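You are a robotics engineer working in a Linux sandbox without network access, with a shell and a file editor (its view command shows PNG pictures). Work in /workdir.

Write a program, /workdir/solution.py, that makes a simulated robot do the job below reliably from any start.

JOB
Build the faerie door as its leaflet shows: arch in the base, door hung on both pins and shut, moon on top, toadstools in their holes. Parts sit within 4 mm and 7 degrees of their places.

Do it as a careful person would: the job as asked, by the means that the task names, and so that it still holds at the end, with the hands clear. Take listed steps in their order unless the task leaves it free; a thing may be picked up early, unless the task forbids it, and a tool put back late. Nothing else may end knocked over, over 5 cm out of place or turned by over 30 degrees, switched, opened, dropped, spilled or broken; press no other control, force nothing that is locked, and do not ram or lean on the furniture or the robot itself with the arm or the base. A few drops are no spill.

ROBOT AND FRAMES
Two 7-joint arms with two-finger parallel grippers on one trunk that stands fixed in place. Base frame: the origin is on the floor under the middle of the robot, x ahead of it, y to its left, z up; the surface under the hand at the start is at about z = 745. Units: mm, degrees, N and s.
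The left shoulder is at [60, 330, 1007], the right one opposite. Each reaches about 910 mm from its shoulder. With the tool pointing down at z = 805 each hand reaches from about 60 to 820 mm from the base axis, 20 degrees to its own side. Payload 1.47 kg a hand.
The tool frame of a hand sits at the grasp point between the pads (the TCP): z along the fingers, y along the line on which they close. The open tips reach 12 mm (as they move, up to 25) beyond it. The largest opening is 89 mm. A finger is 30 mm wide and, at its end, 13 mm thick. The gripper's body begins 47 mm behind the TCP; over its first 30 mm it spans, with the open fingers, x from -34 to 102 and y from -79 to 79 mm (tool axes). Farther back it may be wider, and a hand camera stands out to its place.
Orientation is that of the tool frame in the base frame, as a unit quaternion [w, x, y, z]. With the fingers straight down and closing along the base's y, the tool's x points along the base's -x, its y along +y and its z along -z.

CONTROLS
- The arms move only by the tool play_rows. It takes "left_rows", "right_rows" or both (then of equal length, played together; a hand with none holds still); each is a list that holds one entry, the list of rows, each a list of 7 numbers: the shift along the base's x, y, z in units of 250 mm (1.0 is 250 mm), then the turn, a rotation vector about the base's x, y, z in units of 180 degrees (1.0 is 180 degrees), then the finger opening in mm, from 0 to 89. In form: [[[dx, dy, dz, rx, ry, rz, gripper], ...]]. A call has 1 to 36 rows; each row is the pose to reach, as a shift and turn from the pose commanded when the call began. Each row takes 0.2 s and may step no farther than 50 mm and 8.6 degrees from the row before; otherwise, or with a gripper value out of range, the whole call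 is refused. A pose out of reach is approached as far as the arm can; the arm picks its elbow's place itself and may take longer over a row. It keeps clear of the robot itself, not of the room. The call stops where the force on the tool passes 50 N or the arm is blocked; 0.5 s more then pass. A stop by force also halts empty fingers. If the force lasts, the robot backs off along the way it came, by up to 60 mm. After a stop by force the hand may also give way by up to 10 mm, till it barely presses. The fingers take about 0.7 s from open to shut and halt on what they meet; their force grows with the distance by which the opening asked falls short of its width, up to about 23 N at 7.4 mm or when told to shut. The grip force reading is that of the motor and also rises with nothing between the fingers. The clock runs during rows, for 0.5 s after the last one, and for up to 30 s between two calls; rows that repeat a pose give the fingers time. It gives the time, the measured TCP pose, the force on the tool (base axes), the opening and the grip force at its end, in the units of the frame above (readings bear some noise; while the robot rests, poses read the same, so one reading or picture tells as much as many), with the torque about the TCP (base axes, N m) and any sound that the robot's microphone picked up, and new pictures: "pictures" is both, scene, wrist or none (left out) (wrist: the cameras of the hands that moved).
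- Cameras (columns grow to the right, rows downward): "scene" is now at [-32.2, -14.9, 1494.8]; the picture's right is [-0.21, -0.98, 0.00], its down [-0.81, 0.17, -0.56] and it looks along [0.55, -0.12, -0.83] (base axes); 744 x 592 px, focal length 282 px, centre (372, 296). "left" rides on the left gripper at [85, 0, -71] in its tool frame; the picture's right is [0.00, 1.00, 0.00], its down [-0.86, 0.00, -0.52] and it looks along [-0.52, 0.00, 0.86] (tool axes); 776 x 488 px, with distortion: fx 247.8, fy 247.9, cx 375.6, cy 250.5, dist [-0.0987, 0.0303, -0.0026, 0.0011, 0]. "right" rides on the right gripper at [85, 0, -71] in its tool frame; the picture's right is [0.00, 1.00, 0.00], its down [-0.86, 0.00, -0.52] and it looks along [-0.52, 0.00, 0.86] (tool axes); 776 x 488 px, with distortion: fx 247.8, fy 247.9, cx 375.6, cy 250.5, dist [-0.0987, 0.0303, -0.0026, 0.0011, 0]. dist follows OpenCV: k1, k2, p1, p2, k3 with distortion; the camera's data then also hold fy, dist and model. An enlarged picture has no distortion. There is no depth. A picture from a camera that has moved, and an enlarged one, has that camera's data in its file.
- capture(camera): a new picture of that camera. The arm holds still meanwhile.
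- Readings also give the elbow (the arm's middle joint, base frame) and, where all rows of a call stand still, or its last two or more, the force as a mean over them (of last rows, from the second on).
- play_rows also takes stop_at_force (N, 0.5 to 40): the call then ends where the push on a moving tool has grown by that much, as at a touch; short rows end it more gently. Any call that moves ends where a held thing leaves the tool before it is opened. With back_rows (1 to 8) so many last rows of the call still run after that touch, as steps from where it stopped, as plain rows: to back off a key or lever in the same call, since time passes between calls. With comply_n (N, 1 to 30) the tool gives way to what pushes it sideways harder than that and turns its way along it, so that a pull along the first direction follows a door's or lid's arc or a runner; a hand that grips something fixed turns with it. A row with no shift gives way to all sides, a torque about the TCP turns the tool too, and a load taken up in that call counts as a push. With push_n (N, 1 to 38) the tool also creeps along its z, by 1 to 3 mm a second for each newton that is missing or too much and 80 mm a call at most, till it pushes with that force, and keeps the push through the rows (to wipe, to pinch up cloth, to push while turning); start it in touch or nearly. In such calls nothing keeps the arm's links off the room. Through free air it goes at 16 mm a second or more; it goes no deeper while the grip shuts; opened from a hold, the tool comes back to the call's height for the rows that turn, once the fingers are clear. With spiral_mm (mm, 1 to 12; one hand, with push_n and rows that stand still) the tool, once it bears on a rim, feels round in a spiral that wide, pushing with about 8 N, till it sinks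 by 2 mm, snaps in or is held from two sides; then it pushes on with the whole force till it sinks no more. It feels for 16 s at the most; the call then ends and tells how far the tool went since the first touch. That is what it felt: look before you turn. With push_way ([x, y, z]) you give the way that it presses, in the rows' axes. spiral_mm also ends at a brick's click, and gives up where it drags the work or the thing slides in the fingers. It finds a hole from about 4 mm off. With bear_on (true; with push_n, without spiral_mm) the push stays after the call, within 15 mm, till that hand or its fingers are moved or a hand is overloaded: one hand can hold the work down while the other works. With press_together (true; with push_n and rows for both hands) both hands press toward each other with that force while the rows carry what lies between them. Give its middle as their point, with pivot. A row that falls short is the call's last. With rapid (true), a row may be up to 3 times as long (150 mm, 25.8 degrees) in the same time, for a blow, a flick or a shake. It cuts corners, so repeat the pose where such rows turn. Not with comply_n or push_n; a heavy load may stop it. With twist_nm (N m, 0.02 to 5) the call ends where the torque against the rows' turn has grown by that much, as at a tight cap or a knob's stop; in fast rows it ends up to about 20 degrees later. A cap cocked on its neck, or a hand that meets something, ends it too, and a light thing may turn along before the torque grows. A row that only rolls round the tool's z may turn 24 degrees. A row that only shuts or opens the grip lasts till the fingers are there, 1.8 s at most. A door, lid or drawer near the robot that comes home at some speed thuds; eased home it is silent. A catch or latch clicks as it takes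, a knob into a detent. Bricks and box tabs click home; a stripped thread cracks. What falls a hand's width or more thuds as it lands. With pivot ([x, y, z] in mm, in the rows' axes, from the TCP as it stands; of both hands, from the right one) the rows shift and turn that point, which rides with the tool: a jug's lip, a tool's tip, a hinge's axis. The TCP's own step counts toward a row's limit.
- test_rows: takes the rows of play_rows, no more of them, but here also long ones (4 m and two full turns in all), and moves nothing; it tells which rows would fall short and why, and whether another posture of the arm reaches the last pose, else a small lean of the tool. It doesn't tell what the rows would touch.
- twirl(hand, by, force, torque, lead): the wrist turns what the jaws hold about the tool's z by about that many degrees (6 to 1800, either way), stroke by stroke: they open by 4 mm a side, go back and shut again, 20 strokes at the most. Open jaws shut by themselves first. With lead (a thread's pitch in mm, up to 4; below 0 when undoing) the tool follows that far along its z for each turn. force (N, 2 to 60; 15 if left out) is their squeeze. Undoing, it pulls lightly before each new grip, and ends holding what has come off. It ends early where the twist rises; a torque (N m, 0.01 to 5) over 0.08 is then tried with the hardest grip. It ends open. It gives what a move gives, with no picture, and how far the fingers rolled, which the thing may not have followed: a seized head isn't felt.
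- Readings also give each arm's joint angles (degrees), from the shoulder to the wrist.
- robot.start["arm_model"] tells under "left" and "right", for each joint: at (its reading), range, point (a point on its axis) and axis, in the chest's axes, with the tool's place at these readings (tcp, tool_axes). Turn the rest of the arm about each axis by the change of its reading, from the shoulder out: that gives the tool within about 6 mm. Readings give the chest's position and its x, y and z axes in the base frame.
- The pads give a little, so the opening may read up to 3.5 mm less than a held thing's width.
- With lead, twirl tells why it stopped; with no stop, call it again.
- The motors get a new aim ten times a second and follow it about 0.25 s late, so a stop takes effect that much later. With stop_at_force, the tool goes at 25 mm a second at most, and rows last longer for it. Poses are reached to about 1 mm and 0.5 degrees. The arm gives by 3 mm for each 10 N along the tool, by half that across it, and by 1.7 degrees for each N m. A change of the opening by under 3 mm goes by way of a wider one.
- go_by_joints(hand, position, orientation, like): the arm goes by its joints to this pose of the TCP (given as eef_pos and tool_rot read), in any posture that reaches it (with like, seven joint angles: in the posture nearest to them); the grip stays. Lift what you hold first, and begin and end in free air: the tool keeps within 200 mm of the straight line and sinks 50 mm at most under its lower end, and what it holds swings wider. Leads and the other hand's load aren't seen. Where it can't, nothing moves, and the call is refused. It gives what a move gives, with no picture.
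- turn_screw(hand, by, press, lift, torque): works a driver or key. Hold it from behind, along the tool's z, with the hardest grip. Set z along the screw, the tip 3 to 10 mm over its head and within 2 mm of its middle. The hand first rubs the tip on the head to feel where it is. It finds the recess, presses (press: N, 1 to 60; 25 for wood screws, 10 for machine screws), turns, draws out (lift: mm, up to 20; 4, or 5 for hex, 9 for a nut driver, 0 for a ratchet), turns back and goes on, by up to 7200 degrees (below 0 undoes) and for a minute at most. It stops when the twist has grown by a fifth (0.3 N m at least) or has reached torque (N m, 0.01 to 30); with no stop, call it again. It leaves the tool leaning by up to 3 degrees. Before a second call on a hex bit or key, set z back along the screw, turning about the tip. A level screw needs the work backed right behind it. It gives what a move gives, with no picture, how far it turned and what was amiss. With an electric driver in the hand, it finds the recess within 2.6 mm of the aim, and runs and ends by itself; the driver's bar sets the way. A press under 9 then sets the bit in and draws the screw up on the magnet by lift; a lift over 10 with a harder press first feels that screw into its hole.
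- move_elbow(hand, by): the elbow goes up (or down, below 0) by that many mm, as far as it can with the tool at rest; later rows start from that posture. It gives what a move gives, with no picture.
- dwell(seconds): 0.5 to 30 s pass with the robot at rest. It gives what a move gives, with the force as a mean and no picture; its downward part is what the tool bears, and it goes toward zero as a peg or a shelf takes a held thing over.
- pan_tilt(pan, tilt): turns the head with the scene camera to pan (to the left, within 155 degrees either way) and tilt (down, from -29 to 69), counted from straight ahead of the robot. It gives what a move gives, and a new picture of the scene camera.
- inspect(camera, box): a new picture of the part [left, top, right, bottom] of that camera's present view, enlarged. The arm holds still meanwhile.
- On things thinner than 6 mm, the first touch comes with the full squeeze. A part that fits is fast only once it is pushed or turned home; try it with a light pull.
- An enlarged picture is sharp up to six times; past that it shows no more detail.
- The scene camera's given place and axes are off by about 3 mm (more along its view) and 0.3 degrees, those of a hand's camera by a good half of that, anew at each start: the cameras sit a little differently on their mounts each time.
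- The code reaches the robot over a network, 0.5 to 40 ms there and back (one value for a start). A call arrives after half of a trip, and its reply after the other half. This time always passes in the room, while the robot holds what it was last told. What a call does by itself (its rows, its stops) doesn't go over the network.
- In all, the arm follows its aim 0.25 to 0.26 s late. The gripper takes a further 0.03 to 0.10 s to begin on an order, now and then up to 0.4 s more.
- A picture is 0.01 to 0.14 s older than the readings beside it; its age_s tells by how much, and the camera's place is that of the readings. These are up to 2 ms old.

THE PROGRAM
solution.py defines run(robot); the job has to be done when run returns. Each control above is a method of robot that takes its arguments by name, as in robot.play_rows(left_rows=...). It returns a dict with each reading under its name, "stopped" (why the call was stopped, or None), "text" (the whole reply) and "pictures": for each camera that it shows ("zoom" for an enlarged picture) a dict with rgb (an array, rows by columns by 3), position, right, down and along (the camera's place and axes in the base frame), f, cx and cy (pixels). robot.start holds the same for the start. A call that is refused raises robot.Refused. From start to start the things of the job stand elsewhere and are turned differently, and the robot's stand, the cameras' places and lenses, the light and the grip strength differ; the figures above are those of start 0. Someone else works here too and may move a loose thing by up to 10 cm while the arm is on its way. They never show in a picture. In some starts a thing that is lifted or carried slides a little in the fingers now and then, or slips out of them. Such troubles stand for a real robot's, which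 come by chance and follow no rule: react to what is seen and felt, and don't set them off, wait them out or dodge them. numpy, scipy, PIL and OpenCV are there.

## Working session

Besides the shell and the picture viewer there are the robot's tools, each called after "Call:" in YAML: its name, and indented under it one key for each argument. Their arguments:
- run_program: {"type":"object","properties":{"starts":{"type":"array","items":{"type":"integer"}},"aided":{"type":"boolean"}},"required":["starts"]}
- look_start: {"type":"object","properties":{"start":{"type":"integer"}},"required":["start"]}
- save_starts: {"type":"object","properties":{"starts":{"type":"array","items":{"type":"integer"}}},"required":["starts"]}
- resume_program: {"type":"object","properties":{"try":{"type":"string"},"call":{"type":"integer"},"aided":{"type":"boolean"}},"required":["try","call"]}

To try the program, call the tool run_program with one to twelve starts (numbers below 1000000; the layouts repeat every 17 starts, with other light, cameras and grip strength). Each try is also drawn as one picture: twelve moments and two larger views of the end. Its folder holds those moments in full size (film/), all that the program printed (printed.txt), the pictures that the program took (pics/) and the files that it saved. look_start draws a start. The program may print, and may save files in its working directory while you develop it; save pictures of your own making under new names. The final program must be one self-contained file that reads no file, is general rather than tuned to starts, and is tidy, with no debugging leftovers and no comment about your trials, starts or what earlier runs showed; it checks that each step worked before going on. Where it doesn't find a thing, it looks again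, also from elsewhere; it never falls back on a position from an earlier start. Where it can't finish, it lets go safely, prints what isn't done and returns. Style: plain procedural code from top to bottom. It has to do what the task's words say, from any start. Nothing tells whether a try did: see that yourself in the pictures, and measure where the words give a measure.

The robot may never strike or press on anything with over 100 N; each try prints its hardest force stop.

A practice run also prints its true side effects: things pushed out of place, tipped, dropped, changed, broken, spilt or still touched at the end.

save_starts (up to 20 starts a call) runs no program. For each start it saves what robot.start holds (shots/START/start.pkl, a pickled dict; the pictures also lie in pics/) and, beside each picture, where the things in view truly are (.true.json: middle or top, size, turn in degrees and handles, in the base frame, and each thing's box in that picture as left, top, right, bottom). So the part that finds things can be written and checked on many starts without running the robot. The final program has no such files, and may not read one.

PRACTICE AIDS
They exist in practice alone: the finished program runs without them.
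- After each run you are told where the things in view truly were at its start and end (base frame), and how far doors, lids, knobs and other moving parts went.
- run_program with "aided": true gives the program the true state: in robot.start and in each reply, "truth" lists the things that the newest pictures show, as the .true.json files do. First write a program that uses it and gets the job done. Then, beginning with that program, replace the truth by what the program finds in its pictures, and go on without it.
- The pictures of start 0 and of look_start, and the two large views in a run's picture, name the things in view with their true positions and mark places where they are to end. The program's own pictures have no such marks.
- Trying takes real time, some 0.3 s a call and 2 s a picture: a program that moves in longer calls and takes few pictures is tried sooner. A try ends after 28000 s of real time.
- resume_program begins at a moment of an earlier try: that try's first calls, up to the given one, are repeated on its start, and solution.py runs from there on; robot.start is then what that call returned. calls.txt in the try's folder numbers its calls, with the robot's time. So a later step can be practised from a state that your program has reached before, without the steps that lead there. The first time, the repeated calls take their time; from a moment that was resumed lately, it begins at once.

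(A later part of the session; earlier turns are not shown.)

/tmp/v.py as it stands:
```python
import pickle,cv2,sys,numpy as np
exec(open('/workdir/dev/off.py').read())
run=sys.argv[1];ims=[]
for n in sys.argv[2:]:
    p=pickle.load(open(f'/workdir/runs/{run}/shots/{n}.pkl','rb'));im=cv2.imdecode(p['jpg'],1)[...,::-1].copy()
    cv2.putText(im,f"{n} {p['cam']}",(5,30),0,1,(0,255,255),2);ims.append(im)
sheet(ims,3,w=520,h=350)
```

View /tmp/a.png

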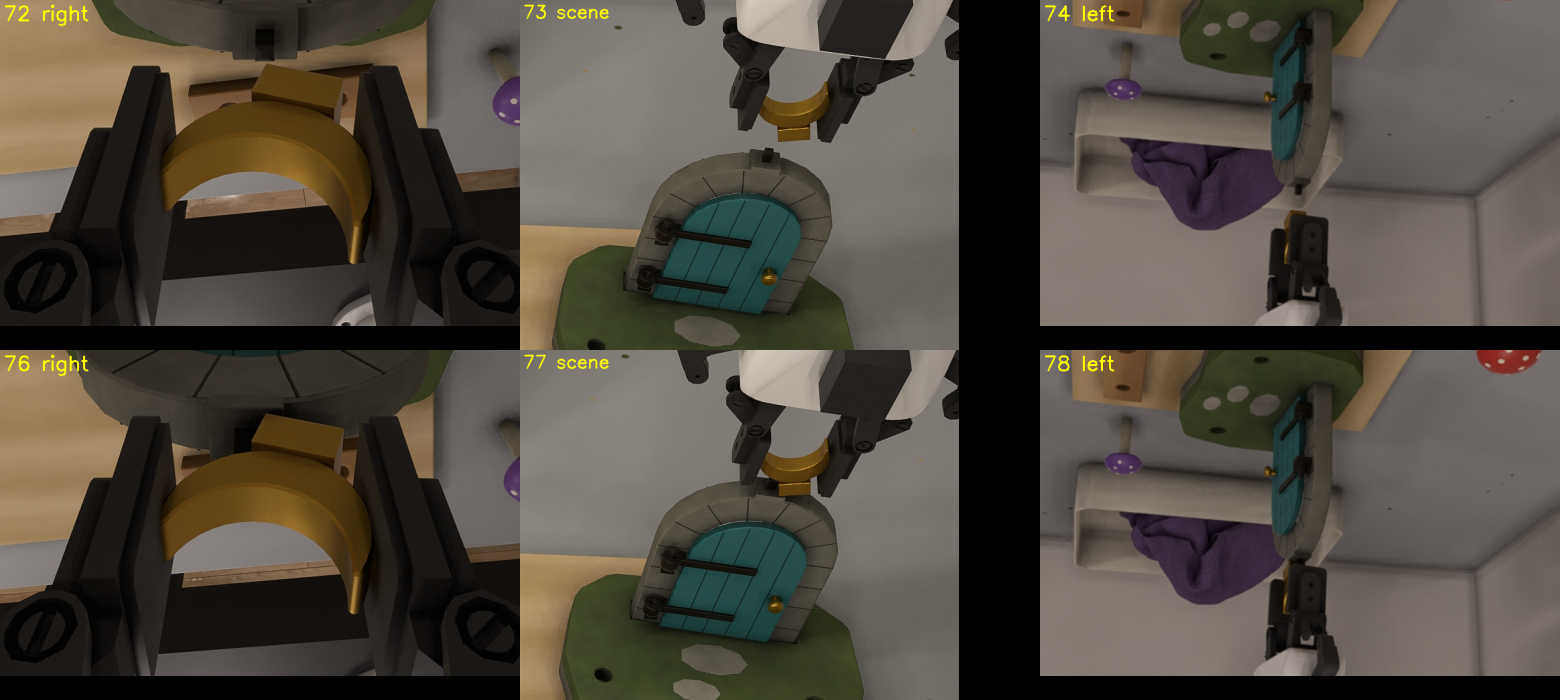

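```bash
cd /workdir; cat dev/src/30_vision.py; cat dev/off.py
```

```text
# ---------------------------------------------------------------- pictures

# Hue, saturation and brightness of each paint, with the table top taken as white.
COLOURS = dict(stone=((12, 68), (0.07, 0.33), (0.15, 0.85)), teal=((155, 205), (0.27, 2), (0.12, 2)),
               gold=((30, 54), (0.64, 2), (0.15, 3)), red=((-14, 14), (0.5, 2), (0.15, 3)),
               purple=((252, 305), (0.24, 2), (0.12, 2)), moss=((64, 100), (0.27, 0.62), (0.12, 0.9)),
               wood=((20, 46), (0.27, 0.64), (0.4, 3)), iron=((-180, 540), (-1, 2), (-1, 0.27)),
               cream=((22, 62), (0.1, 0.33), (0.55, 3)), paper=((-180, 540), (-1, 0.2), (0.95, 3)),
               ink=((-180, 540), (-1, 2), (-1, 0.6)), table=((-180, 540), (-1, 0.14), (0.55, 1.5)),
               plain=((0, 0), (2, 2), (0, 0)))


def likeness(rgb, paint):
    """From 0 to 1: how much each colour looks like a paint."""
    h, s, v = np.moveaxis(cv2.cvtColor(rgb, cv2.COLOR_RGB2HSV), -1, 0)
    hues, sats, values = COLOURS[PAINTS[paint]]
    h = (h - np.mean(hues) + 180) % 360 - 180 + np.mean(hues)
    like = 1.0
    for channel, (low, high), soft in ((h, hues, 8), (s, sats, 0.07), (v, values, 0.14)):
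        like = like * np.clip(np.minimum(channel - low, high - channel) / soft + 0.5, 0, 1)
    return like.astype(np.float32)


def paint_map(shot, paint):
    if paint not in shot['maps']:
        shot['maps'][paint] = likeness(shot['rgb'], paint)
    return shot['maps'][paint]


def project(shot, points):
    """Pixels and depths of points in the base frame."""
    local = apply(inverse(shot['camera']), points)
    depth = np.maximum(local[..., 2], 1.0)
    return local[..., :2] / depth[..., None] * shot['f'] + shot['centre'], depth


def framed(shot, pixels, margin=0):
    return ((pixels >= margin) & (pixels <= np.array(shot['rgb'].shape[1::-1]) - 1 - margin)).all(axis=-1)


def lookup(image, pixels, outside=0.0):
    u, v = np.moveaxis(np.rint(np.clip(pixels, -1, 9999)).astype(int), -1, 0)
    inside = (u >= 0) & (v >= 0) & (u < image.shape[1]) & (v < image.shape[0])
    return np.where(inside, image[v * inside, u * inside], outside)


def outline_mask(shot, shape, T, grow=0):
    mask = np.zeros(shot['rgb'].shape[:2], np.uint8)
    for piece in shape['solids']:
        pixels, depth = project(shot, apply(T, piece['hull'].points))
        if depth.min() > 10:
            cv2.fillConvexPoly(mask, cv2.convexHull(np.rint(pixels).astype(np.int32)), 1)
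    return cv2.dilate(mask, np.ones((2 * grow + 1,) * 2, np.uint8)) > 0


def hidden(points, eye, things):
    """Which points lie behind one of the (shape, pose) things, seen from the eye."""
    blocked = np.zeros(len(points), bool)
    starts, ends = points + 2.0 * unit(eye - points), eye + 30.0 * unit(points - eye)
    for shape, T in things:
        middle = apply(T, shape['middle'])
        near = np.linalg.norm(np.cross(unit(points - eye), middle - eye), axis=1) < shape['radius']
        normals, offsets = shape['planes'][:, :3], shape['planes'][:, 3]
        here = apply(inverse(T), starts[near]) @ normals.T + offsets
        slope = apply(inverse(T), ends[near]) @ normals.T + offsets - here
        crossing = -here / np.where(abs(slope) < 1e-9, 1e-9, slope)
        enter = np.maximum.reduceat(np.where(slope < 0, crossing, 0), shape['starts'], axis=1).clip(0)
        leave = np.minimum.reduceat(np.where(slope >= 0, crossing, 1), shape['starts'], axis=1).clip(None, 1)
        blocked[near] |= (enter < leave).any(axis=1)
    return blocked


# ---------------------------------------------------------------- fitting a shape to pictures

def match_edges(shape, T, shot, reach, others):
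    """For each edge sample in view, the likeliest places of that edge in the picture, within reach mm."""
    edges, eye = shape['edges'], shot['camera'][:3, 3]
    towards = unit(apply(inverse(T), eye) - edges[:, :3])
    n1, n2 = edges[:, 6:9], edges[:, 9:12]
    f1, f2, bend = (n1 * towards).sum(axis=1), (n2 * towards).sum(axis=1), (n1 * n2).sum(axis=1)
    border = (f1 * f2 < 0) | ((bend > 0.9999) & (f1 > 0.2))
    crease = (bend < 0.6) & (np.minimum(f1, f2) > 0.15) & (reach < 3)
    points = apply(T, edges[:, :3])
    end_on = abs((edges[:, 3:6] * towards).sum(axis=1)) >= 0.97
    use = (border | crease) & ~end_on & framed(shot, project(shot, points)[0], 4)
    use[use] = ~hidden(points[use], eye, [(shape, T), *others, *shot['hands']])
    edges, points, border = edges[use], points[use], border[use]
    if not len(edges):
        return None
    pixels, depth = project(shot, points)
    along = unit(project(shot, points + 0.1 * edges[:, 3:6] @ T[:3, :3].T)[0] - pixels)
    across = along[:, ::-1] * (1, -1)
    outward = project(shot, points + 0.1 * edges[:, 12:15] @ T[:3, :3].T)[0] - pixels
    across *= np.where((across * outward).sum(axis=1) < 0, -1, 1)[:, None]
    pitch = np.maximum(reach * shot['f'] / depth / 14, 0.6)
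    offsets = pitch[:, None] * np.arange(-18, 19)
    profile = 0
    for aside in (-1.5, 0, 1.5):
        grid = ((pixels + aside * along)[:, None] + offsets[..., None] * across[:, None]).astype(np.float32)
        profile = profile + cv2.remap(shot['rgb'], grid, None, cv2.INTER_LINEAR, borderMode=cv2.BORDER_REPLICATE) / 3
    like = np.zeros(offsets.shape, np.float32)
    for paint in np.unique(edges[:, 15]).astype(int):
        like[edges[:, 15] == paint] = likeness(profile[edges[:, 15] == paint], paint)
    rise = np.linalg.norm(profile[:, 5:-3] - profile[:, 3:-5], axis=2)
    contrast = rise / (profile[:, 4:-4].mean(axis=2) + 0.15)
    ends_here = like[:, :-8] * (1 - like[:, 8:])
    worth = contrast ** 2 / (contrast ** 2 + 0.12 ** 2) * np.where(border[:, None], 0.25 + 0.75 * ends_here, 0.3)
    before, peak, after = rise[:, :-2], rise[:, 1:-1], rise[:, 2:]
    strength = np.sqrt(peak / (peak.max(axis=1, keepdims=True) + 1e-6))
    worth = worth[:, 1:-1] * ((peak >= before) & (peak > after)) * strength
    place = offsets[:, 5:-5] + pitch[:, None] * (after - before) / (2 * np.maximum(2 * peak - before - after, 1e-6))
    best = np.argsort(-worth, axis=1)[:, :3]
    return dict(shot=shot, local=edges[:, :3], across=across, border=border, worth=np.take_along_axis(worth, best, 1),
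                place=np.take_along_axis(place, best, 1) + (pixels * across).sum(axis=1)[:, None])


def misfits(match, T, spread):
    """Each sample's distance to its best match in mm, that match's weight, and the way to move it there."""
    shot, across = match['shot'], match['across']
    points = apply(T, match['local'])
    pixels, depth = project(shot, points)
    miss = (match['place'] - (pixels * across).sum(axis=1)[:, None]) * (depth / shot['f'])[:, None]
    spread = np.maximum(spread, 0.6 * depth / shot['f'])[:, None]
    weight = match['worth'] / (1 + (miss / spread) ** 2) ** 2
    pick = np.arange(len(miss)), weight.argmax(axis=1)
    ways = np.c_[across, -((pixels - shot['centre']) * across).sum(axis=1) / shot['f']] @ shot['camera'][:3, :3].T
    return miss[pick], weight[pick], points, ways


def fit(shape, T, shots, reaches=(6, 3, 1.5), doubt=(20, 20, 20, 20, 20, 20), axes=np.eye(3), others=(), mount=0):
    """Moves a shape from T till its edges lie on those in the pictures.

    doubt says how far T may be off along and about the given axes. With mount over 0, the camera's
    place on its mount is fitted too. Gives the pose, the share of edges that were met, and the mount's correction.
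    """
    frame = np.kron(np.eye(2), axes)
    prior = np.diag(np.r_[np.zeros(6), 1 / (mount * np.array([2, 2, 3, 0.2, 0.2, 0.2]) + 1e-4) ** 2])
    prior[:6, :6] = frame @ np.diag(1 / np.array(doubt, float) ** 2) @ frame.T
    if 'round' in shape:
        prior[3:6, 3:6] += 100 * np.outer(T[:3, 2], T[:3, 2])
    moved, matches, correction = np.zeros(12), [], np.eye(4)
    cameras, shots = [shot['camera'] for shot in shots], [dict(shot) for shot in shots]
    for reach in reaches:
        matches = [m for m in (match_edges(shape, T, shot, reach, others) for shot in shots) if m]
        for spread in reach * np.array([0.8, 0.55, 0.4, 0.3, 0.25]):
            middle = apply(T, shape['middle'])
            normal, pull = prior.copy(), -prior @ moved
            for match in matches:
                miss, weight, points, ways = misfits(match, T, spread)
                eye, axes_of_camera = match['shot']['camera'][:3, 3], match['shot']['camera'][:3, :3]
                J = np.c_[ways, np.radians(np.cross(points - middle, ways)), -ways @ axes_of_camera,
                          -np.radians(np.cross(points - eye, ways)) @ axes_of_camera]
                normal += J.T * weight @ J / 0.7 ** 2
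                pull += J.T * weight @ miss / 0.7 ** 2
            step = np.linalg.solve(normal, pull)
            moved += step
            T = pose(middle + step[:3], turn(step[3:6])) @ shifted(T, -middle)
            correction = pose(moved[6:9], turn(moved[9:]))
            for shot, camera in zip(shots, cameras):
                shot['camera'] = camera @ correction
    met = [misfits(match, T, 0.6)[1][match['border']] for match in matches]
    met = np.concatenate(met + [np.zeros(5)])
    return T, float(np.minimum(met * 2, 1).mean()), correction


def colour_share(shape, T, shots, others, paint):
    """The share of the visible skin with this paint that shows it in the pictures; a half if none is visible."""
    skin = shape['skin'][shape['skin'][:, 6] == paint][:400]
    points, met, seen = apply(T, skin[:, :3]), 1, 2
    for shot in shots:
        eye, pixels = shot['camera'][:3, 3], project(shot, points)[0]
        facing = (skin[:, 3:6] @ T[:3, :3].T * unit(eye - points)).sum(axis=1).clip(0) * framed(shot, pixels)
        facing[facing > 0] *= ~hidden(points[facing > 0], eye, [(shape, T), *others, *shot['hands']])
        met, seen = met + facing @ lookup(paint_map(shot, paint), pixels), seen + facing.sum()
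    return float(met / seen)


# ---------------------------------------------------------------- searching pictures for a shape

def evidence(shape, shot, others):
    """For each paint of a shape: 1 where the picture shows it, -1 where it shows that the shape is not there."""
    maps = np.array([paint_map(shot, paint) for paint in np.unique(painted(shape)[:, 6]).astype(int)])
    if 'backdrop' in shape:  # the board and the table round it: any other colour may be a thing that stands on them
        return maps - maps[::-1]
    against = 1 - maps.max(axis=0)
    for other, T in [*others, *shot['hands']]:
        against[outline_mask(shot, other, T, 2)] = 0
    return maps - against


def painted(shape):
    return shape['skin'][shape['skin'][:, 6] != PAINTS.index('plain')]


def shrunk(image, shot, mm):
    """A picture averaged over cells some mm wide and framed with zeros, and the cells' width in pixels."""
    cell = max(1, round(mm * shot['f'] / shot['range']))
    rows, columns = np.array(image.shape) // cell
    small = cv2.resize(image[:rows * cell, :columns * cell], (columns, rows), interpolation=cv2.INTER_AREA)
    return np.pad(cv2.blur(small, (3, 3)), 1), cell


def coverage(skin, layers, Rs, ps, shots, maps):
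    """How well skin points would cover their paints in the pictures, for many poses at once."""
    total, points = 0, np.float32(np.c_[skin[:, :3], np.ones(len(skin))].T)
    for shot, (images, cell) in zip(shots, maps):
        (u0, v0), f, (_, rows, columns) = (shot['centre'] + 0.5) / cell + 1, shot['f'] / cell, images.shape
        lens = np.array([[f, 0, u0], [0, f, v0], [0, 0, 1]]) @ shot['camera'][:3, :3].T
        away = ps - shot['camera'][:3, 3]
        matrices = np.float32(lens @ np.concatenate([Rs, away[..., None]], axis=2)).transpose(1, 0, 2)
        u, v, depth = (matrices.reshape(-1, 4) @ points).reshape(3, len(ps), -1)
        near = 1 / np.maximum(depth, 20)
        cells = (v * near).clip(0, rows - 1).astype('i4') * columns + (u * near).clip(0, columns - 1).astype('i4')
        facing = np.float32(np.einsum('pi,pij->pj', -unit(away), Rs)) @ np.float32(skin[:, 3:6].T)
        weight = facing.clip(0) * np.minimum(np.float32(shot['range']) * near, 1.3) ** 2
        total = total + (images.take(cells + layers * rows * columns) * weight).sum(axis=1)
    return 4 * total / len(skin) / len(shots)


def climb(shape, Rs, ps, shots, others, shifts=np.eye(3), turns=np.eye(3)):
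    """Improves many guesses by random steps along and about the given axes; gives the best that differ."""
    middle = (ps + Rs @ shape['middle']).mean(axis=0)
    shots = [dict(shot, range=np.linalg.norm(shot['camera'][:3, 3] - middle)) for shot in shots]
    sharp, skin = [evidence(shape, shot, others) for shot in shots], painted(shape)
    layers = np.unique(skin[:, 6], return_inverse=True)[1]
    for scale, keep, count in ((0.25, 160, 70), (0.12, 60, 120), (0.06, 30, 200), (0.025, 30, 400)):
        mm = scale * shape['radius']
        maps = [[shrunk(image, shot, mm / 5) for image in images] for shot, images in zip(shots, sharp)]
        maps = [(np.array([image for image, _ in pairs]), pairs[0][1]) for pairs in maps]
        scores = coverage(skin[:count], layers[:count], Rs, ps, shots, maps)
        for size in (1.3, 1, 0.5) * 4:
            spin = Rotation.from_rotvec(RANDOM.normal(0, 1.2 * size * scale, (len(ps), len(turns))) @ turns).as_matrix()
            shift = RANDOM.normal(0, 0.7 * size * mm, (len(ps), len(shifts))) @ shifts
            new_Rs, new_ps = spin @ Rs, ps + (Rs - spin @ Rs) @ shape['middle'] + shift
            new = coverage(skin[:count], layers[:count], new_Rs, new_ps, shots, maps)
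            better = new > scores
            Rs, ps = np.where(better[:, None, None], new_Rs, Rs), np.where(better[:, None], new_ps, ps)
            scores = np.maximum(new, scores)
        order = np.argsort(-scores)[:keep]
        Rs, ps, scores = Rs[order], ps[order], scores[order]
    best = []
    for R, p, score in zip(Rs, ps, scores):
        if all(np.linalg.norm(p - T[:3, 3]) > 0.3 * shape['radius'] or angle(R[:, 2], T[:3, 2]) > 25 for T, _ in best):
            best.append((pose(p, R), float(score)))
    return best[:3]


def colour_spots(shape, shots, points, others, most):
    """The points where the pictures agree best on a patch of the shape's colour."""
    score, seen = np.zeros(len(points)), np.full(len(points), 0.5)
    for shot in shots:
        like, pixels = paint_map(shot, shape['paint']), project(shot, points)[0]
        scale = shot['f'] / np.linalg.norm(shot['camera'][:3, 3] - points.mean(axis=0))
        spot, around = (cv2.blur(like, (2 * round(mm * scale) + 1,) * 2) for mm in (6, 1.5 * shape['radius']))
        open_view = ~np.any([outline_mask(shot, *thing) for thing in [*others, *shot['hands']]], axis=0)
        score += lookup(spot - around, pixels)
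        seen += lookup(np.maximum(open_view, like), pixels)
    score, spots = score / seen, []
    while len(spots) < most and score.max() > 0.15:
        spots.append(points[score.argmax()])
        score[np.linalg.norm(points - spots[-1], axis=1) < 1.3 * shape['radius']] = 0
    return spots
"""offline helpers"""
import sys,pickle,glob,time
sys.path.insert(0,'/workdir/dev')
exec(''.join(open(f).read() for f in sorted(glob.glob('/workdir/dev/src/[123]*.py'))))
from truth import *
np.set_printoptions(suppress=True,precision=2,linewidth=170)
def qT(pr): return pose(pr[0],pr[1])
def white_of(p):
    s=mk(p,np.ones(3))
    g=np.array([(x,y,745) for x in range(250,650,10) for y in range(-400,400,10)],float)
    px=project(s,g)[0];px=px[framed(s,px)].round().astype(int);v=s['rgb'][px[:,1],px[:,0]]
    v=v[v.min(1)>.75*v.max(1)];return np.median(v[v.sum(1)>np.percentile(v.sum(1),40)],0)
def mk(p,white,cal=np.eye(4)):
    C=np.array([p['right'],p['down'],p['along']]).T;u,_,vt=np.linalg.svd(C)
    hands=[]
    if 'L' in p: hands=[(hand_shape(round(p['wl'])),qT(p['L'])),(hand_shape(round(p['wr'])),qT(p['R']))]
    return dict(rgb=cv2.GaussianBlur(p['rgb'].astype('f4'),(0,0),0.8)/np.float32(white),camera=pose(p['position'],u@vt)@cal,f=p['f'],centre=np.array([p['cx'],p['cy']])-.5,maps={},hands=hands)
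def show(shot,items,scale=1,others=(),crop=False):
    im=(np.clip(shot['rgb']*.7,0,1)**.75*255).astype('u1')[...,::-1].copy()
    im=cv2.resize(im,None,fx=scale,fy=scale,interpolation=cv2.INTER_CUBIC);allp=[]
    for shape,T in items:
        m=match_edges(shape,T,shot,1.5,others)
        if not m: continue
        miss,w,pts,_=misfits(m,T,.6)
        px=(project(shot,pts)[0]+.5)*scale-.5;allp.append(px)
        for (u,v),ww,b in zip(px,w,m['border']):
            cv2.circle(im,(int(u*8),int(v*8)),8,((0,255,0) if ww>.25 else (0,0,255)) if b else (255,160,0),-1,cv2.LINE_AA,3)
    if crop and allp:
        p=np.vstack(allp);a=np.maximum(p.min(0)-15,0).astype(int);b=(p.max(0)+15).astype(int);im=im[a[1]:b[1],a[0]:b[0]]
    return im
def sheet(ims,cols,out='/tmp/a.png',w=600,h=450):
    M=np.zeros((h*((len(ims)+cols-1)//cols),w*cols,3),'u1')
    for k,i in enumerate(ims):
        s=min(w/i.shape[1],h/i.shape[0]);i=cv2.resize(i,(int(i.shape[1]*s),int(i.shape[0]*s)),interpolation=cv2.INTER_AREA if s<1 else cv2.INTER_CUBIC)
        M[h*(k//cols):h*(k//cols)+i.shape[0],w*(k%cols):w*(k%cols)+i.shape[1]]=i
    cv2.imwrite(out,M)
def desc(T): return f"{T[:3,3].round(1)} rv{turn_vector(T[:3,:3]).round(1)}"
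def load7(s):
    import json
    d=pickle.load(open(f'/workdir/runs/007_start{s}/out.pkl','rb'))
    W={'scene':white_of(d['scenez']),'left':white_of(d['L10']),'right':white_of(d['R-10'])}
    th=sum([json.load(open(f'/workdir/shots/{s}/pics/000_{c}.true.json'))['things'] for c in ('scene','left','right')],[])
    return d,W,truth_poses(th,globals())
def find_flat(name,shots,z,yaws,others=()):
    shape=SHAPES[name];n=1500
    Rs=Rotation.from_euler('z',RANDOM.uniform(*yaws,(n,1)),degrees=True).as_matrix()
    ps=np.c_[RANDOM.uniform(300,900 if name=='leaflet' else 700,n),RANDOM.uniform(-400,400,n),np.full(n,z)]
    out=[]
    for T,sc in climb(shape,Rs,ps,shots,others,np.array([X,Y]),np.array([Z])):
        for Tw in (T,T@pose(R=turn(Z,180)))[:1+(name=='base')]:
            F,q,_=fit(shape,Tw,shots,(16,8,4,2),(20,20,.3,.03,.03,10),others=others);out.append((q*sc,sc,q,F))
    return sorted(out,key=lambda o:-o[0])
def load(run,n):
    d=pickle.load(open(f'/workdir/runs/{run}'+f'/shots/{n}.pkl','rb'))
    raw=cv2.imdecode(d['jpg'],1)
    al=glob.glob(f'/workdir/runs/{run}/shots/{n}.align')
    if al: d['camera']=d['camera']@pickle.load(open(al[0],'rb'))
    d.update(rgb=cv2.GaussianBlur(np.float32(raw),(0,0),0.8)/d['white'],maps={},tools=[T for _,T in d['hands']],hands=[(hand_shape(w),T) for w,T in d['hands']]+[(ARM_LINK,T) for T in d.get('links',[])],n=n,raw=raw)
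    return d
def fits(run):
    f=open(f'/workdir/runs/{run}'+'/fits.pkl','rb');out=[]
    while 1:
        try: out.append(pickle.load(f))
        except EOFError: return out
```

```bash
cd /workdir; cat dev/src/50_looking.py
```

```text
# ---------------------------------------------------------------- looking

PARTS = ('arch', 'door', 'moon', 'red', 'purple')
FREE = (20, 20, 20, 20, 20, 20)  # the doubt about a thing that may lie anyhow: along and about x, y and z
FLAT = (20, 20, 0.01, 0.002, 0.002, 10)  # the doubt about a thing that stands flat at a known height
FIXED = (0.001,) * 6
YAWS = dict(base=(-180, 180), board=(-175, -5), leaflet=(-125, -55), tray=(-110, -70))  # how each may be turned
# The turn that leaves a part's outline much the same, and the paint that gives it away.
REVERSED = dict(arch=(pose(R=turn(Z, 180)), 'iron'), door=(pose(R=turn(Z, 180)), 'iron'),
                red=(pose(128 * Z, turn(X, 180)), 'cream'), purple=(pose(98 * Z, turn(X, 180)), 'cream'))
WHITE = {}  # for each camera: the table's colour
MOUNT = {}  # for each camera: its pose on the hand, or the correction of its given pose on the head


def camera_pose(picture):
    left, _, right = np.linalg.svd(np.array([picture['right'], picture['down'], picture['along']]).T)
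    return pose(picture['position'], left @ right)


def camera_now(camera):
    return (STATE['scene'] if camera == 'scene' else tool(camera)) @ MOUNT[camera]


def robot_parts():
    """The hands and the links of the arms, which may hide things."""
    parts = [(hand_shape(round(STATE[hand + '_grip_width'])), tool(hand)) for hand in HANDS]
    for hand in HANDS:
        top, elbow, wrist = forward(hand, joints(hand))[1][[1, 3, 5]]
        for a, b in ((elbow, top), (wrist, elbow)):
            parts.append((ARM_LINK, pose(a, turn(unit(np.cross(Z, b - a)), angle(Z, b - a)))))
    return parts


def photograph(camera, points, margin=15):
    """An enlarged picture of the points, with some mm around them; a camera's first one takes in more of the table."""
    lens, margin = STATE['robot'].start['pictures'][camera], margin + 25 * (camera not in WHITE)
    local = apply(inverse(camera_now(camera)), points)
    depth = np.maximum(local[:, 2:], 40)
    flat = np.vstack([(local[:, :2] + side * margin) / depth for side in (-1, 1)]).clip(-1.3, 1.3)
    k1, k2 = lens.get('dist', (0, 0))[:2]
    r2 = (flat ** 2).sum(axis=1, keepdims=True)
    size = np.array(lens['rgb'].shape[1::-1])
    pixels = (flat * (1 + k1 * r2 + k2 * r2 ** 2) * lens['f'] + (lens['cx'], lens['cy'])).clip(0, size)
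    half = size / 2 * np.clip((np.ptp(pixels, axis=0) / size).max(), 1 / 6, 1)
    centre = np.clip((pixels.min(axis=0) + pixels.max(axis=0)) / 2, half, size - half)
    box = np.rint([*(centre - half), *(centre + half)]).astype(int).tolist()
    picture = command('inspect', camera=camera, box=box)['pictures']['zoom']
    shot = dict(rgb=cv2.GaussianBlur(np.float32(picture['rgb']), (0, 0), 0.8), f=picture['f'], maps={},
                camera=camera_now(camera), centre=np.array([picture['cx'], picture['cy']]) - 0.5, hands=robot_parts())
    if camera not in WHITE:
        WHITE[camera] = table_colour(shot)
    cut_off = shot['rgb'][..., 0] > 250
    shot['rgb'] /= WHITE[camera]
    red, green, blue = shot['rgb'][cut_off].T
    shot['rgb'][cut_off, 0] = np.maximum(red, 1.6 * green - 0.6 * blue)  # overexposed wood and gold lose their red
    return shot


def table_colour(shot):
    """The table's colour in a picture. Taken as white, it makes the most spots look like table, wood and moss."""
    grid = apply(WORLD['table'], list(product(range(-450, 451, 10), range(-220, 221, 10), (0,))))
    grid = grid[framed(shot, project(shot, grid)[0])]
    u, v = np.rint(project(shot, grid)[0]).astype(int).T
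    covers = [(SHAPES[name], WORLD[name]) for name in ('board', 'base') if name in WORLD] + shot['hands']
    colours, bare = shot['rgb'][v, u] + 1, ~hidden(grid, shot['camera'][:3, 3], covers)
    bare |= bare.sum() < 30
    seen = colours / RANDOM.choice(colours[bare], 200)[:, None]
    table, wood, moss = (likeness(seen, PAINTS.index(paint)) for paint in ('table', 'wood', 'moss'))
    best = np.argmax(sum(np.sqrt(like.sum(axis=1)) for like in (table * bare, wood, moss)))
    colours = colours[bare & (table[best] > 0.5)]
    warmth = colours[:, 0] / colours[:, 2]  # the paper and the tray are warmer
    colours = colours[warmth <= np.median(warmth)]
    return np.median(colours[colours.sum(axis=1) >= np.percentile(colours.sum(axis=1), 30)], axis=0)


def corners(name, T=None):
    return apply(WORLD[name] if T is None else T, SHAPES[name]['corners'])


def note(name, T):
    """Keeps a thing's newly measured pose. The parts seated on it have moved along."""
    for part in PARTS:
        if homes(part)[0]['host'] == name and at_home(part):
            note(part, T @ inverse(WORLD[name]) @ WORLD[part])
    WORLD[name] = T


def things_beside(name):
    return [n for n in WORLD if n != name and n not in ZONES]


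def in_hand(name):
    return any(name == held for held, _ in HELD.values())


def in_the_way(name, supports=True):
    """The other things that may hide some of this one."""
    names = PARTS + (('base', 'board') if supports else ())
    return ([(SHAPES[n], WORLD[n]) for n in names if n != name and n in WORLD]
            + [(SHAPES[n], tool(hand) @ G) for hand, (n, G) in HELD.items() if n != name])


def viewpoint(hand, middle, distance, sights, name=None, lean=10):
    """Takes the hand to where its camera sees the middle from a new side. Gives whether it could."""
    lens, now, options = MOUNT[hand][:3, 3], joints(hand), []
    spot = lens + distance * np.array([-0.36, 0, 0.93])
    probes = apply(WORLD[name], painted(SHAPES[name])[:60, :3]) if name in WORLD else middle[None]
    for yaw, tilt, back in product(range(0, 360, 30), (-15, 0, 15, 30, 45), (0, 50, 110)):
        R = turn(Z, yaw) @ DOWN @ turn(Y, -tilt)
        T = pose(middle - R @ (spot + back * unit(spot - lens)), R)
        sight = unit(apply(T, lens) - middle)
        sameness = max([0] + [45 - angle(sight, earlier) for earlier in sights])
        options.append((sameness + 0.15 * back + 0.4 * abs(tilt - lean), T, sight))
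    options.sort(key=lambda option: option[0])
    scored = []
    for cost, T, sight in options:
        if scored and cost > min(score[0] for score in scored) and len(scored) > 5:
            break
        q = posture(hand, T)
        if q is not None and room(hand, T, q, 89, HELD.get(hand)) > 12:
            covered = hidden(probes, apply(T, lens), in_the_way(name, False)).mean()
            scored.append((cost + 0.05 * abs(q - now).max() + 60 * covered, T, sight))
    for _, T, sight in sorted(scored, key=lambda score: score[0])[:4]:
        if travel(hand, T):
            sights.append(sight)
            return True
    return False


def views(hand, name, leans):
    """Pictures of a thing from several sides."""
    shape, sights = SHAPES[name], []
    middle, distance = apply(WORLD[name], shape['middle']), 165 + 0.9 * shape['radius']
    return [photograph(hand, corners(name), 20) for lean in leans
            if viewpoint(hand, middle, distance, sights, name, lean)]


def hands_near(point):
    """Both hands, the handier first: the one that is out already, unless the point is far from it."""
    def cost(hand):
        distance = np.linalg.norm((point - shoulder(hand))[:2])
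        return max(distance, 600) + 0.1 * distance + 60 * parked(hand)
    return sorted(HANDS, key=cost)


def close_views(name):
    """Two views with the nearer hand, or with the other where that one finds no way."""
    near, far = hands_near(WORLD[name][:3, 3])
    return views(near, name, (10, 10)) or views(far, name, (10, 10))


def best_of(*found):
    """The surest of some (pose, sureness) pairs."""
    return max(found, key=lambda candidate: candidate[1])


def measure(name, T, shots, reaches=(6, 3, 1.5, 1), doubt=FREE, axes=np.eye(3)):
    """Fits a thing to pictures. Gives its pose, and from 0 to 1 how sure it is that the thing is there."""
    others = in_the_way(name)
    T, met, _ = fit(SHAPES[name], T, shots, reaches, doubt, axes, others)
    return T, met * min(1, colour_share(SHAPES[name], T, shots, others, SHAPES[name]['paint']) / 0.7)


def measure_part(name, T, shots, reaches=(6, 3, 1.5, 1)):
    """Like measure, but where a part looks much the same turned round, it finds out which way round it is."""
    if name not in REVERSED:
        return measure(name, T, shots, reaches, FLAT if name == 'base' else FREE)
    reverse, paint = REVERSED[name]
    found = [measure(name, guess, shots, reaches) for guess in (T, T @ reverse)]
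    signs = [0.5 * colour_share(SHAPES[name], T, shots, in_the_way(name), PAINTS.index(paint)) + 0.3 * rests(name, T)
             for T, _ in found]
    return found[np.argmax([sure + sign for (_, sure), sign in zip(found, signs)])]


def likely_poses(name):
    """Where a thing was last seen; once in place, the arch may have tipped since, and the door swung."""
    if name == 'arch' and at_home(name):
        return [WORLD[name]] + [upright(WORLD[name]) @ pose(R=turn(X, lean)) for lean in (-5, 0, 5)]
    if name == 'door' and at_home(name):
        return [WORLD[name]] + [WORLD['arch'] @ hung(degrees) for degrees in range(0, 121, 6)]
    return [WORLD[name]]


def measure_host(host, shots):
    """Sees whether a thing that parts go into is still in its place, and just where."""
    rocking = 0.3 if host == 'arch' else 0.01
    doubt, found = (1, 1, 0.15, rocking, rocking, 0.5), []
    for guess in likely_poses(host):
        if all(sure < 0.5 for _, sure in found):
            found += [measure(host, guess, shots, reaches, doubt) for reaches in ((3, 2, 1), (10, 6, 3, 2, 1))]
    T, sure = best_of(*found)
    if sure > 0.25:
        note(host, T)
    return sure > 0.25


def check_host(name, shots):
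    """If a part is near its seat, measures its host and sets the pictures right by it."""
    home = homes(name)[0] if name in PARTS else None
    if home and home['host'] in WORLD and np.linalg.norm((WORLD[name] - raised(home, 0))[:3, 3]) < 100:
        if measure_host(home['host'], shots):
            for shot in shots:
                align(shot, home['host'], (3, 1.5, 1), 0.5)


def align(shot, name, reaches, doubt):
    """Corrects a picture's camera by a thing whose pose is known. Gives the correction and the share of edges met."""
    _, met, correction = fit(SHAPES[name], WORLD[name], [shot], reaches, FIXED, others=in_the_way(name), mount=doubt)
    shot['camera'] = shot['camera'] @ correction
    return correction, met


def rests(name, T):
    """Whether a part at T would be borne, and sink into nothing that is surely there but its own seat."""
    points, home = apply(T, SHAPES[name]['points']), homes(name)[0]
    gap = {n: least_gap(SHAPES[n], WORLD[n], points) for n in ('table', *things_beside(name))}
    allowed = dict(table=6, leaflet=8, base=5, **{n: 5 for n in PARTS[:PARTS.index(name)] if at_home(n)})
    if home['host'] in WORLD and np.linalg.norm((T - raised(home, -home['depth']))[:3, 3]) < 15:
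        allowed[home['host']] = 30
    return (in_hand(name) or min(gap.values()) < 8) and all(gap.get(n, 0) > -mm for n, mm in allowed.items())


def search(name, shots, points):
    """The likeliest pose of a part near any of the points, however it lies, and how sure that is."""
    shape, others, found = SHAPES[name], in_the_way(name, False), [(None, 0)]
    skin = shape['skin'][shape['skin'][:, 6] == shape['paint'], :3]
    if 'leaflet' in WORLD:
        points = points[gaps(SHAPES['leaflet'], apply(inverse(WORLD['leaflet']), points)) > 6]
    for spot in colour_spots(shape, shots, points, others, 5):
        Rs = Rotation.from_quat(RANDOM.normal(size=(1500, 4))).as_matrix()
        ps = spot - np.einsum('nij,nj->ni', Rs, RANDOM.choice(skin, len(Rs)))
        for guess, _ in climb(shape, Rs, ps, shots, others):
            T, sure = measure_part(name, guess, shots, (8, 4, 2, 1.5))
            found.append((T, sure * (1 if rests(name, T) else 0.4)))
        if max(sure for _, sure in found) > 0.5:
            break
    return best_of(*found)


def search_flat(name, shots, z, region):
    """The likeliest pose of a thing that stands flat at height z, and how sure that is."""
    yaws = YAWS[name]
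    Rs = np.array([turn(Z, yaw) for yaw in RANDOM.uniform(*yaws, 2500)])
    ps = RANDOM.uniform((*region[0], z), (*region[1], z), (len(Rs), 3))
    found = []
    for guess, score in climb(SHAPES[name], Rs, ps, shots, in_the_way(name, False), np.array([X, Y]), np.array([Z])):
        for spin in (0, 180):
            T = guess @ pose(R=turn(Z, spin))
            inside = abs(T[:2, 3] - T[:2, 3].clip(*region)).max() < 40
            if inside and yaws[0] <= np.degrees(np.arctan2(T[1, 0], T[0, 0])) <= yaws[1]:
                T, sure = measure(name, T, shots, (16, 8, 4, 2), FLAT)
                found.append((T, sure * min(1, max(score, 0) / 0.6)))
    return best_of(*found, (None, 0))


def search_furniture(name, shots):
    """The board lies on the table and the base on the board; the leaflet stands behind them."""
    x, _, z = WORLD['table'][:3, 3]
    near, far = (x + 150, x + 450) if name == 'leaflet' else (280, 800)
    return search_flat(name, shots, z + 9 * (name == 'base'), ((near, -480), (far, 480)))


def grid_around(T, half_width, half_depth, step=8):
    """Points over the table around a pose."""
    xs, ys = np.arange(-half_width, half_width + 1, step), np.arange(-half_depth, half_depth + 1, step)
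    return apply(T, list(product(xs, ys, (6, 16, 35, 60, 80, 120))))


def set_board(T):
    WORLD.update(board=T, table=T, clutter=pose(T[:3, 3]))


def table_picture(camera):
    return photograph(camera, apply(WORLD['table'], list(product((-450, 450), (-250, 380), (0, 220)))), 0)


def scene_picture(pan, tilt):
    """Both arms out of the way, and the table as the head sees it."""
    for hand in HANDS:
        park(hand)
    STATE['scene'] = camera_pose(command('pan_tilt', pan=pan, tilt=tilt)['pictures']['scene'])
    return table_picture('scene')


def wide_pictures():
    """The table from the head at several turns; while the board or the base is missing, also from the parked hands."""
    for pan, tilt in ((0, 52), (-12, 47), (12, 56)):
        yield scene_picture(pan, tilt)
    for hand in HANDS:
        if 'board' not in WORLD or 'base' not in WORLD:
            yield table_picture(hand)


def find_furniture():
    """The board, the base and the leaflet, roughly; it looks again where it is in doubt."""
    best = dict(board=0.15, base=0.15, leaflet=0.15)
    for shot in wide_pictures():
        for name in best:
            T, sure = search_furniture(name, [shot])
            if sure > best[name]:
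                WORLD[name], best[name] = T, sure
                if name == 'board':
                    set_board(T)
        if min(best.values()) > 0.3:
            break
    if 'board' not in WORLD or 'base' not in WORLD:
        raise Setback('the board or the base is not to be seen')


def calibration_views(hand):
    """Pictures of the base at several turns and leans of the hand, and the base's pose that suits them all."""
    for _ in range(3):
        shots, doubt = views(hand, 'base', (0, 35, 0, 35)), (20, 20, 20, 0.005, 0.005, 20)
        T, _, correction = fit(SHAPES['base'], WORLD['base'], shots, (16, 8, 4, 2, 1.5, 1), doubt, mount=1)
        corrected = [dict(shot, camera=shot['camera'] @ correction) for shot in shots]
        if len(shots) > 2 and min(measure('base', T, [shot], (1.5,), FIXED)[1] for shot in corrected) > 0.25:
            WORLD['base'] = T
            return shots, T
        WHITE.pop(hand, None)
        find_furniture()
    raise Setback(f'the {hand} camera does not see the base')


def calibrate():
    """Finds how each camera sits on its hand, and the height of the board."""
    expected = WORLD['base'][2, 3]
    seen = {hand: calibration_views(hand) for hand in hands_near(WORLD['base'][:3, 3])}
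    height = np.median([expected] + [T[2, 3] for _, T in seen.values()])
    for hand, (shots, T) in seen.items():
        level = shifted(T, Z * (height - T[2, 3]))
        WORLD['base'], _, correction = fit(SHAPES['base'], level, shots, (16, 8, 4, 2, 1.5, 1), FLAT, mount=1)
        MOUNT[hand] = MOUNT[hand] @ correction
    set_board(shifted(WORLD['board'], Z * (height - 9 - WORLD['board'][2, 3])))


def overview(hand):
    """Wide pictures of the board and the table around it, from above and from other sides each time."""
    shots, sights = [], [turn(Z, RANDOM.uniform(0, 360)) @ turn(Y, 20) @ Z]
    for x in (-120, 120, 0):
        middle = apply(WORLD['board'], (x, 0, 20))
        if viewpoint(hand, middle, 340, sights, lean=0):
            area = apply(WORLD['board'], list(product((x - 230, x + 230), (-220, 220), (0,))))
            shots.append(photograph(hand, area, 0))
    return shots


def confirm_furniture(name, shots):
    """Measures the board, the base or the leaflet where it was last seen, or else searches for it."""
    T, sure = measure(name, WORLD[name], shots, (16, 8, 4, 2), FLAT) if name in WORLD else (None, 0)
    if sure < 0.3:
        T, sure = best_of((T, sure), search_furniture(name, shots))
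    if sure > 0.2:
        note(name, T)


def find_parts(shots):
    """Confirms each part where it was last seen, or else searches the whole table for it."""
    for name in ('door', 'red', 'purple', 'moon', 'arch'):
        if in_hand(name):
            continue
        T, sure = measure(name, WORLD[name], shots, (8, 4, 2, 1.5)) if name in WORLD else (None, 0)
        if sure < 0.4:
            T, sure = best_of((T, sure), search(name, shots, grid_around(WORLD['board'], 400, 300)))
        if sure > 0.15:
            note(name, T)


def find_tray():
    """Measures the tray, for work close to it; while in doubt, it adds pictures from other sides."""
    x, y, z = WORLD['tray'][:3, 3]
    rim, sights, shots, found = apply(WORLD['tray'], (-115, 0, 55)), [], [], [(WORLD['tray'], 0.12)]
    while len(found) < 4 and best_of(*found)[1] < 0.2:
        shots += [photograph('right', corners('tray'), 70) for _ in range(2) if viewpoint('right', rim, 330, sights)]
        found.append(search_flat('tray', shots, z, ((x - 90, y - 130), (x + 90, y + 50))) if shots else (None, 0))
    WORLD['tray'] = best_of(*found)[0]
    WORLD['wall'] = pose(Y * min(0, WORLD['tray'][1, 3] + 430))  # the wall is no nearer than the tray's far side


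def survey():
    """Looks over the whole table from a safe height."""
    for hand in HANDS:
        go_up(hand)
    WORLD['unknown'] = WORLD['table']
    shots = overview(hands_near(WORLD['board'][:3, 3])[0])
    del WORLD['unknown']
    for name in ('base', 'board'):
        confirm_furniture(name, shots)
    set_board(WORLD['board'])
    scene = scene_picture(RANDOM.uniform(-8, 8), 52)
    MOUNT['scene'] = MOUNT['scene'] @ align(scene, 'base', (16, 8, 4, 2), 1.5)[0]
    confirm_furniture('leaflet', [scene])
    find_parts(shots + [scene])


def locate(name):
    """Measures a thing from close by; if it is not where it was, looks around it and then over the whole table.

    Gives whether it was found.
    """
    for _ in range(7):
        if name in WORLD:
            before, loose, shots = WORLD[name], name in PARTS and not at_home(name), close_views(name)
            if shots:
                check_host(name, shots)
            T, sure = None, 0
            for guess in likely_poses(name):
                if shots and sure < 0.5:
                    T, sure = best_of((T, sure), measure_part(name, guess, shots))
            if sure < 0.45 and shots and name in PARTS:
                ground = pose((*apply(before, SHAPES[name]['middle'])[:2], WORLD['table'][2, 3]))
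                T, sure = best_of((T, sure), search(name, shots, grid_around(ground, 100, 100, 5)))
            if sure > 0.3:
                note(name, T)
                if len(shots) > 1 and np.linalg.norm((corners(name) - corners(name, before)).mean(axis=0)) < 25:
                    return True
                if loose:
                    continue
        survey()
    print(f'The {name} is not to be found.')
    return False
```

```bash
cd /workdir; sed -n '163,183p' runs/044_start161/log.txt | cut -c1-230; python3 /tmp/v.py 044_start161 57 58 59 60 61 62; grep -h "measure moon" runs/04[134]_start*/log.txt | awk '{print $6,$7,$8,$9,$10}' | grep -v "z(.*,1.00)" | head -50
```

```text
137  303s  fit_part moon 
137  303s   locate moon 
138  308s    play r 23 <625.6,-172.3,877.4 yaw-120.0 z(0.129,0.224,-0.97)> e [0.6 0.5 0.1] 0.4 F [ 0.5 -0.6 -0.2] w 88.4 q [  1  22  13 108   9  41 126]   
140  314s    play r 29 <642.7,-168.0,877.4 yaw-30.0 z(-0.224,0.129,-0.97)> e [ 0.4 -0.4 -0.4] 0.6 F [-0.7  0.1  1.1] w 88.4 q [-4 43 24 73 -5 77 47]   
141  316s    measure moon [#57,#58] <638.0,-157.8,745.5 yaw-122.9 z(-0.169,-0.245,0.95)> sure 0.53 moved [ 6.6 14.3] 
141  316s   locate -> True
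141  317s    plan_move moon -> [right,grasp(2, 0, 0)c6<0.0,0.0,35.6 yaw90.0 z(0.000,0.000,-1.00)>,goal(arch<0.0,0.0,153.0 yaw0.0 z(0.000,0.000,1.00)>)] (1.2s)
141  317s   next_move moon -> [moon,right,grasp(2, 0, 0)c6<0.0,0.0,35.6 yaw90.0 z(0.000,0.000,-1.00)>,goal(arch<0.0,0.0,153.0 yaw0.0 z(0.000,0.000,1.00)>)] (1.2s)
141  317s   take right moon grasp(2, 0, 0)c6<0.0,0.0,35.6 yaw90.0 z(0.000,0.000,-1.00)> 
142  321s    play r 22 <624.3,-177.7,823.0 yaw-33.0 z(0.169,0.245,-0.95)> e [-0.6  0.3 -0.5] 0.5 F [-0.3  0.6 -0.1] w 53.6 q [-12  28  26 113   0  29  43]   
143  322s    measure moon [#59] <638.3,-158.0,745.5 yaw-122.9 z(-0.169,-0.245,0.95)> sure 0.44 moved [0.4 0. ] 
144  323s    play r 1 <626.3,-175.5,813.5 yaw-33.0 z(0.169,0.245,-0.95)> e [1.4 0.3 0.2] 0.2 F [0.7 1.5 0.1] w 53.6 q [-12  29  26 113   0  28  42]   
145  323s    play r 1 <626.3,-175.5,813.5 yaw-33.0 z(0.169,0.245,-0.95)> e [-0.8 -0.1 -0.5] 0.3 F [-0.4 -0.3 -0.1] w 53.6 q [-12  29  26 113   0  28  42]   
146  324s    play r 1 <626.3,-175.5,813.5 yaw-33.0 z(0.169,0.245,-0.95)> e [-0.  -0.1  1.3] 0.4 F [ 0.3 -0.2  0.9] w 53.6 q [-12  29  26 113   0  28  42]   
147  326s    play r 10 <632.3,-166.7,779.5 yaw-33.0 z(0.169,0.245,-0.95)> e [-1.  -0.4 -0.5] 0.2 F [-0.2  0.1  0.7] w 53.6 q [ -9  34  24 112  -1  24  43] 4  
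148  326s    play r 1 <632.3,-166.7,779.5 yaw-33.0 z(0.169,0.245,-0.95)> e [ 0.2 -0.7 -0.3] 0.5 F [-0.4 -0.3 -0.2] w 53.6 q [ -8  34  23 111  -2  25  44] 4  
149  328s    play r 6 <632.5,-167.4,779.2 yaw-33.0 z(0.165,0.238,-0.96)> e [0.3 0.  0.5] 0.2 F [ 0.5 -0.2  0.5] w 39.8 q [ -8  34  23 111  -2  25  44]   
150  331s    play r 11 <632.8,-167.4,804.7 yaw-32.9 z(0.167,0.238,-0.96)> e [-0.2  0.5  0.6] 0.0 F [0.5 0.8 0.1] w 39.8 q [ -9  31  24 111   0  28  44]   
150  331s   put right goal(arch<0.0,0.0,153.0 yaw0.0 z(0.000,0.000,1.00)>) 
153  334s    hold moon #60 [0.68, 0.6] shift [ 0.5 -0.5 -1.5] turn [-0.2  0.  -0.1] [0.34, 0.34] 
154  352s    play r 27 <520.9,-267.1,985.2 yaw-7.6 z(0.000,0.004,-1.00)> e [ 0.1  1.  -1.2] 0.3 F [ 0.1 -0.8  0.3] w 39.8 q [-18  -2  25 116   1  66  15] 3  
<326.9,-290.2,753.2 yaw40.7 z(0.651,-0.755,-0.08)> sure 0.76
<327.1,-289.9,753.2 yaw41.1 z(0.657,-0.750,-0.08)> sure 0.74
<356.2,-265.6,753.5 yaw-153.4 z(-0.836,-0.382,0.39)> sure 0.67
<356.3,-265.7,753.6 yaw-153.6 z(-0.837,-0.378,0.39)> sure 0.63
<356.2,-266.4,753.6 yaw-154.0 z(-0.839,-0.373,0.39)> sure 0.69
<617.2,-168.9,775.5 yaw70.5 z(0.877,0.079,-0.47)> sure 0.06
<369.9,-148.3,760.8 yaw-87.6 z(0.052,-0.911,0.41)> sure 0.76
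<369.1,-147.6,760.8 yaw-87.5 z(0.052,-0.911,0.41)> sure 0.77
<369.4,-148.2,760.4 yaw-86.1 z(0.046,-0.913,0.40)> sure 0.65
<369.4,-147.0,760.4 yaw-86.3 z(0.043,-0.913,0.40)> sure 0.78
<366.8,-127.8,760.7 yaw94.4 z(-0.058,0.916,0.40)> sure 0.75
<366.5,-127.9,760.7 yaw93.5 z(-0.054,0.915,0.40)> sure 0.81
<366.8,-128.1,761.2 yaw94.6 z(-0.060,0.916,0.40)> sure 0.72
<366.4,-128.4,761.2 yaw94.3 z(-0.056,0.916,0.40)> sure 0.77
<326.4,-290.6,753.1 yaw43.3 z(0.682,-0.725,-0.10)> sure 0.59
<325.9,-291.0,753.1 yaw42.5 z(0.671,-0.736,-0.10)> sure 0.77
<355.7,-265.3,753.4 yaw-153.4 z(-0.834,-0.386,0.39)> sure 0.65
<356.1,-265.3,753.3 yaw-153.1 z(-0.834,-0.386,0.39)> sure 0.68
<356.7,-265.4,753.3 yaw-154.1 z(-0.840,-0.373,0.39)> sure 0.69
<404.3,57.6,761.8 yaw-141.9 z(-0.615,0.785,-0.07)> sure 0.74
<405.9,55.7,761.8 yaw-141.5 z(-0.620,0.782,-0.07)> sure 0.59
<403.8,58.9,761.8 yaw-141.0 z(-0.626,0.776,-0.08)> sure 0.78
<403.8,59.2,761.8 yaw-140.8 z(-0.629,0.774,-0.08)> sure 0.61
<638.0,-157.8,745.5 yaw-122.9 z(-0.169,-0.245,0.95)> sure 0.53
<638.3,-158.0,745.5 yaw-122.9 z(-0.169,-0.245,0.95)> sure 0.44
<526.7,-270.3,926.7 yaw-96.9 z(-0.121,0.090,0.99)> sure 0.00
<511.2,-365.0,857.4 yaw145.8 z(0.226,0.884,0.41)> sure 0.00
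<509.4,-363.7,853.5 yaw141.5 z(0.173,0.858,0.48)> sure 0.00
<508.5,-362.9,854.9 yaw145.8 z(0.143,0.896,0.42)> sure 0.01
<487.3,-462.3,752.3 yaw-5.0 z(0.088,0.995,-0.05)> sure 0.68
<487.6,-462.3,752.6 yaw-4.7 z(0.083,0.995,-0.06)> sure 0.69
<487.5,-462.6,752.6 yaw-5.1 z(0.091,0.994,-0.06)> sure 0.68
<375.3,-88.2,761.1 yaw90.1 z(-0.998,-0.000,-0.06)> sure 0.75
<375.4,-87.8,761.1 yaw90.8 z(-0.998,-0.012,-0.06)> sure 0.72
```

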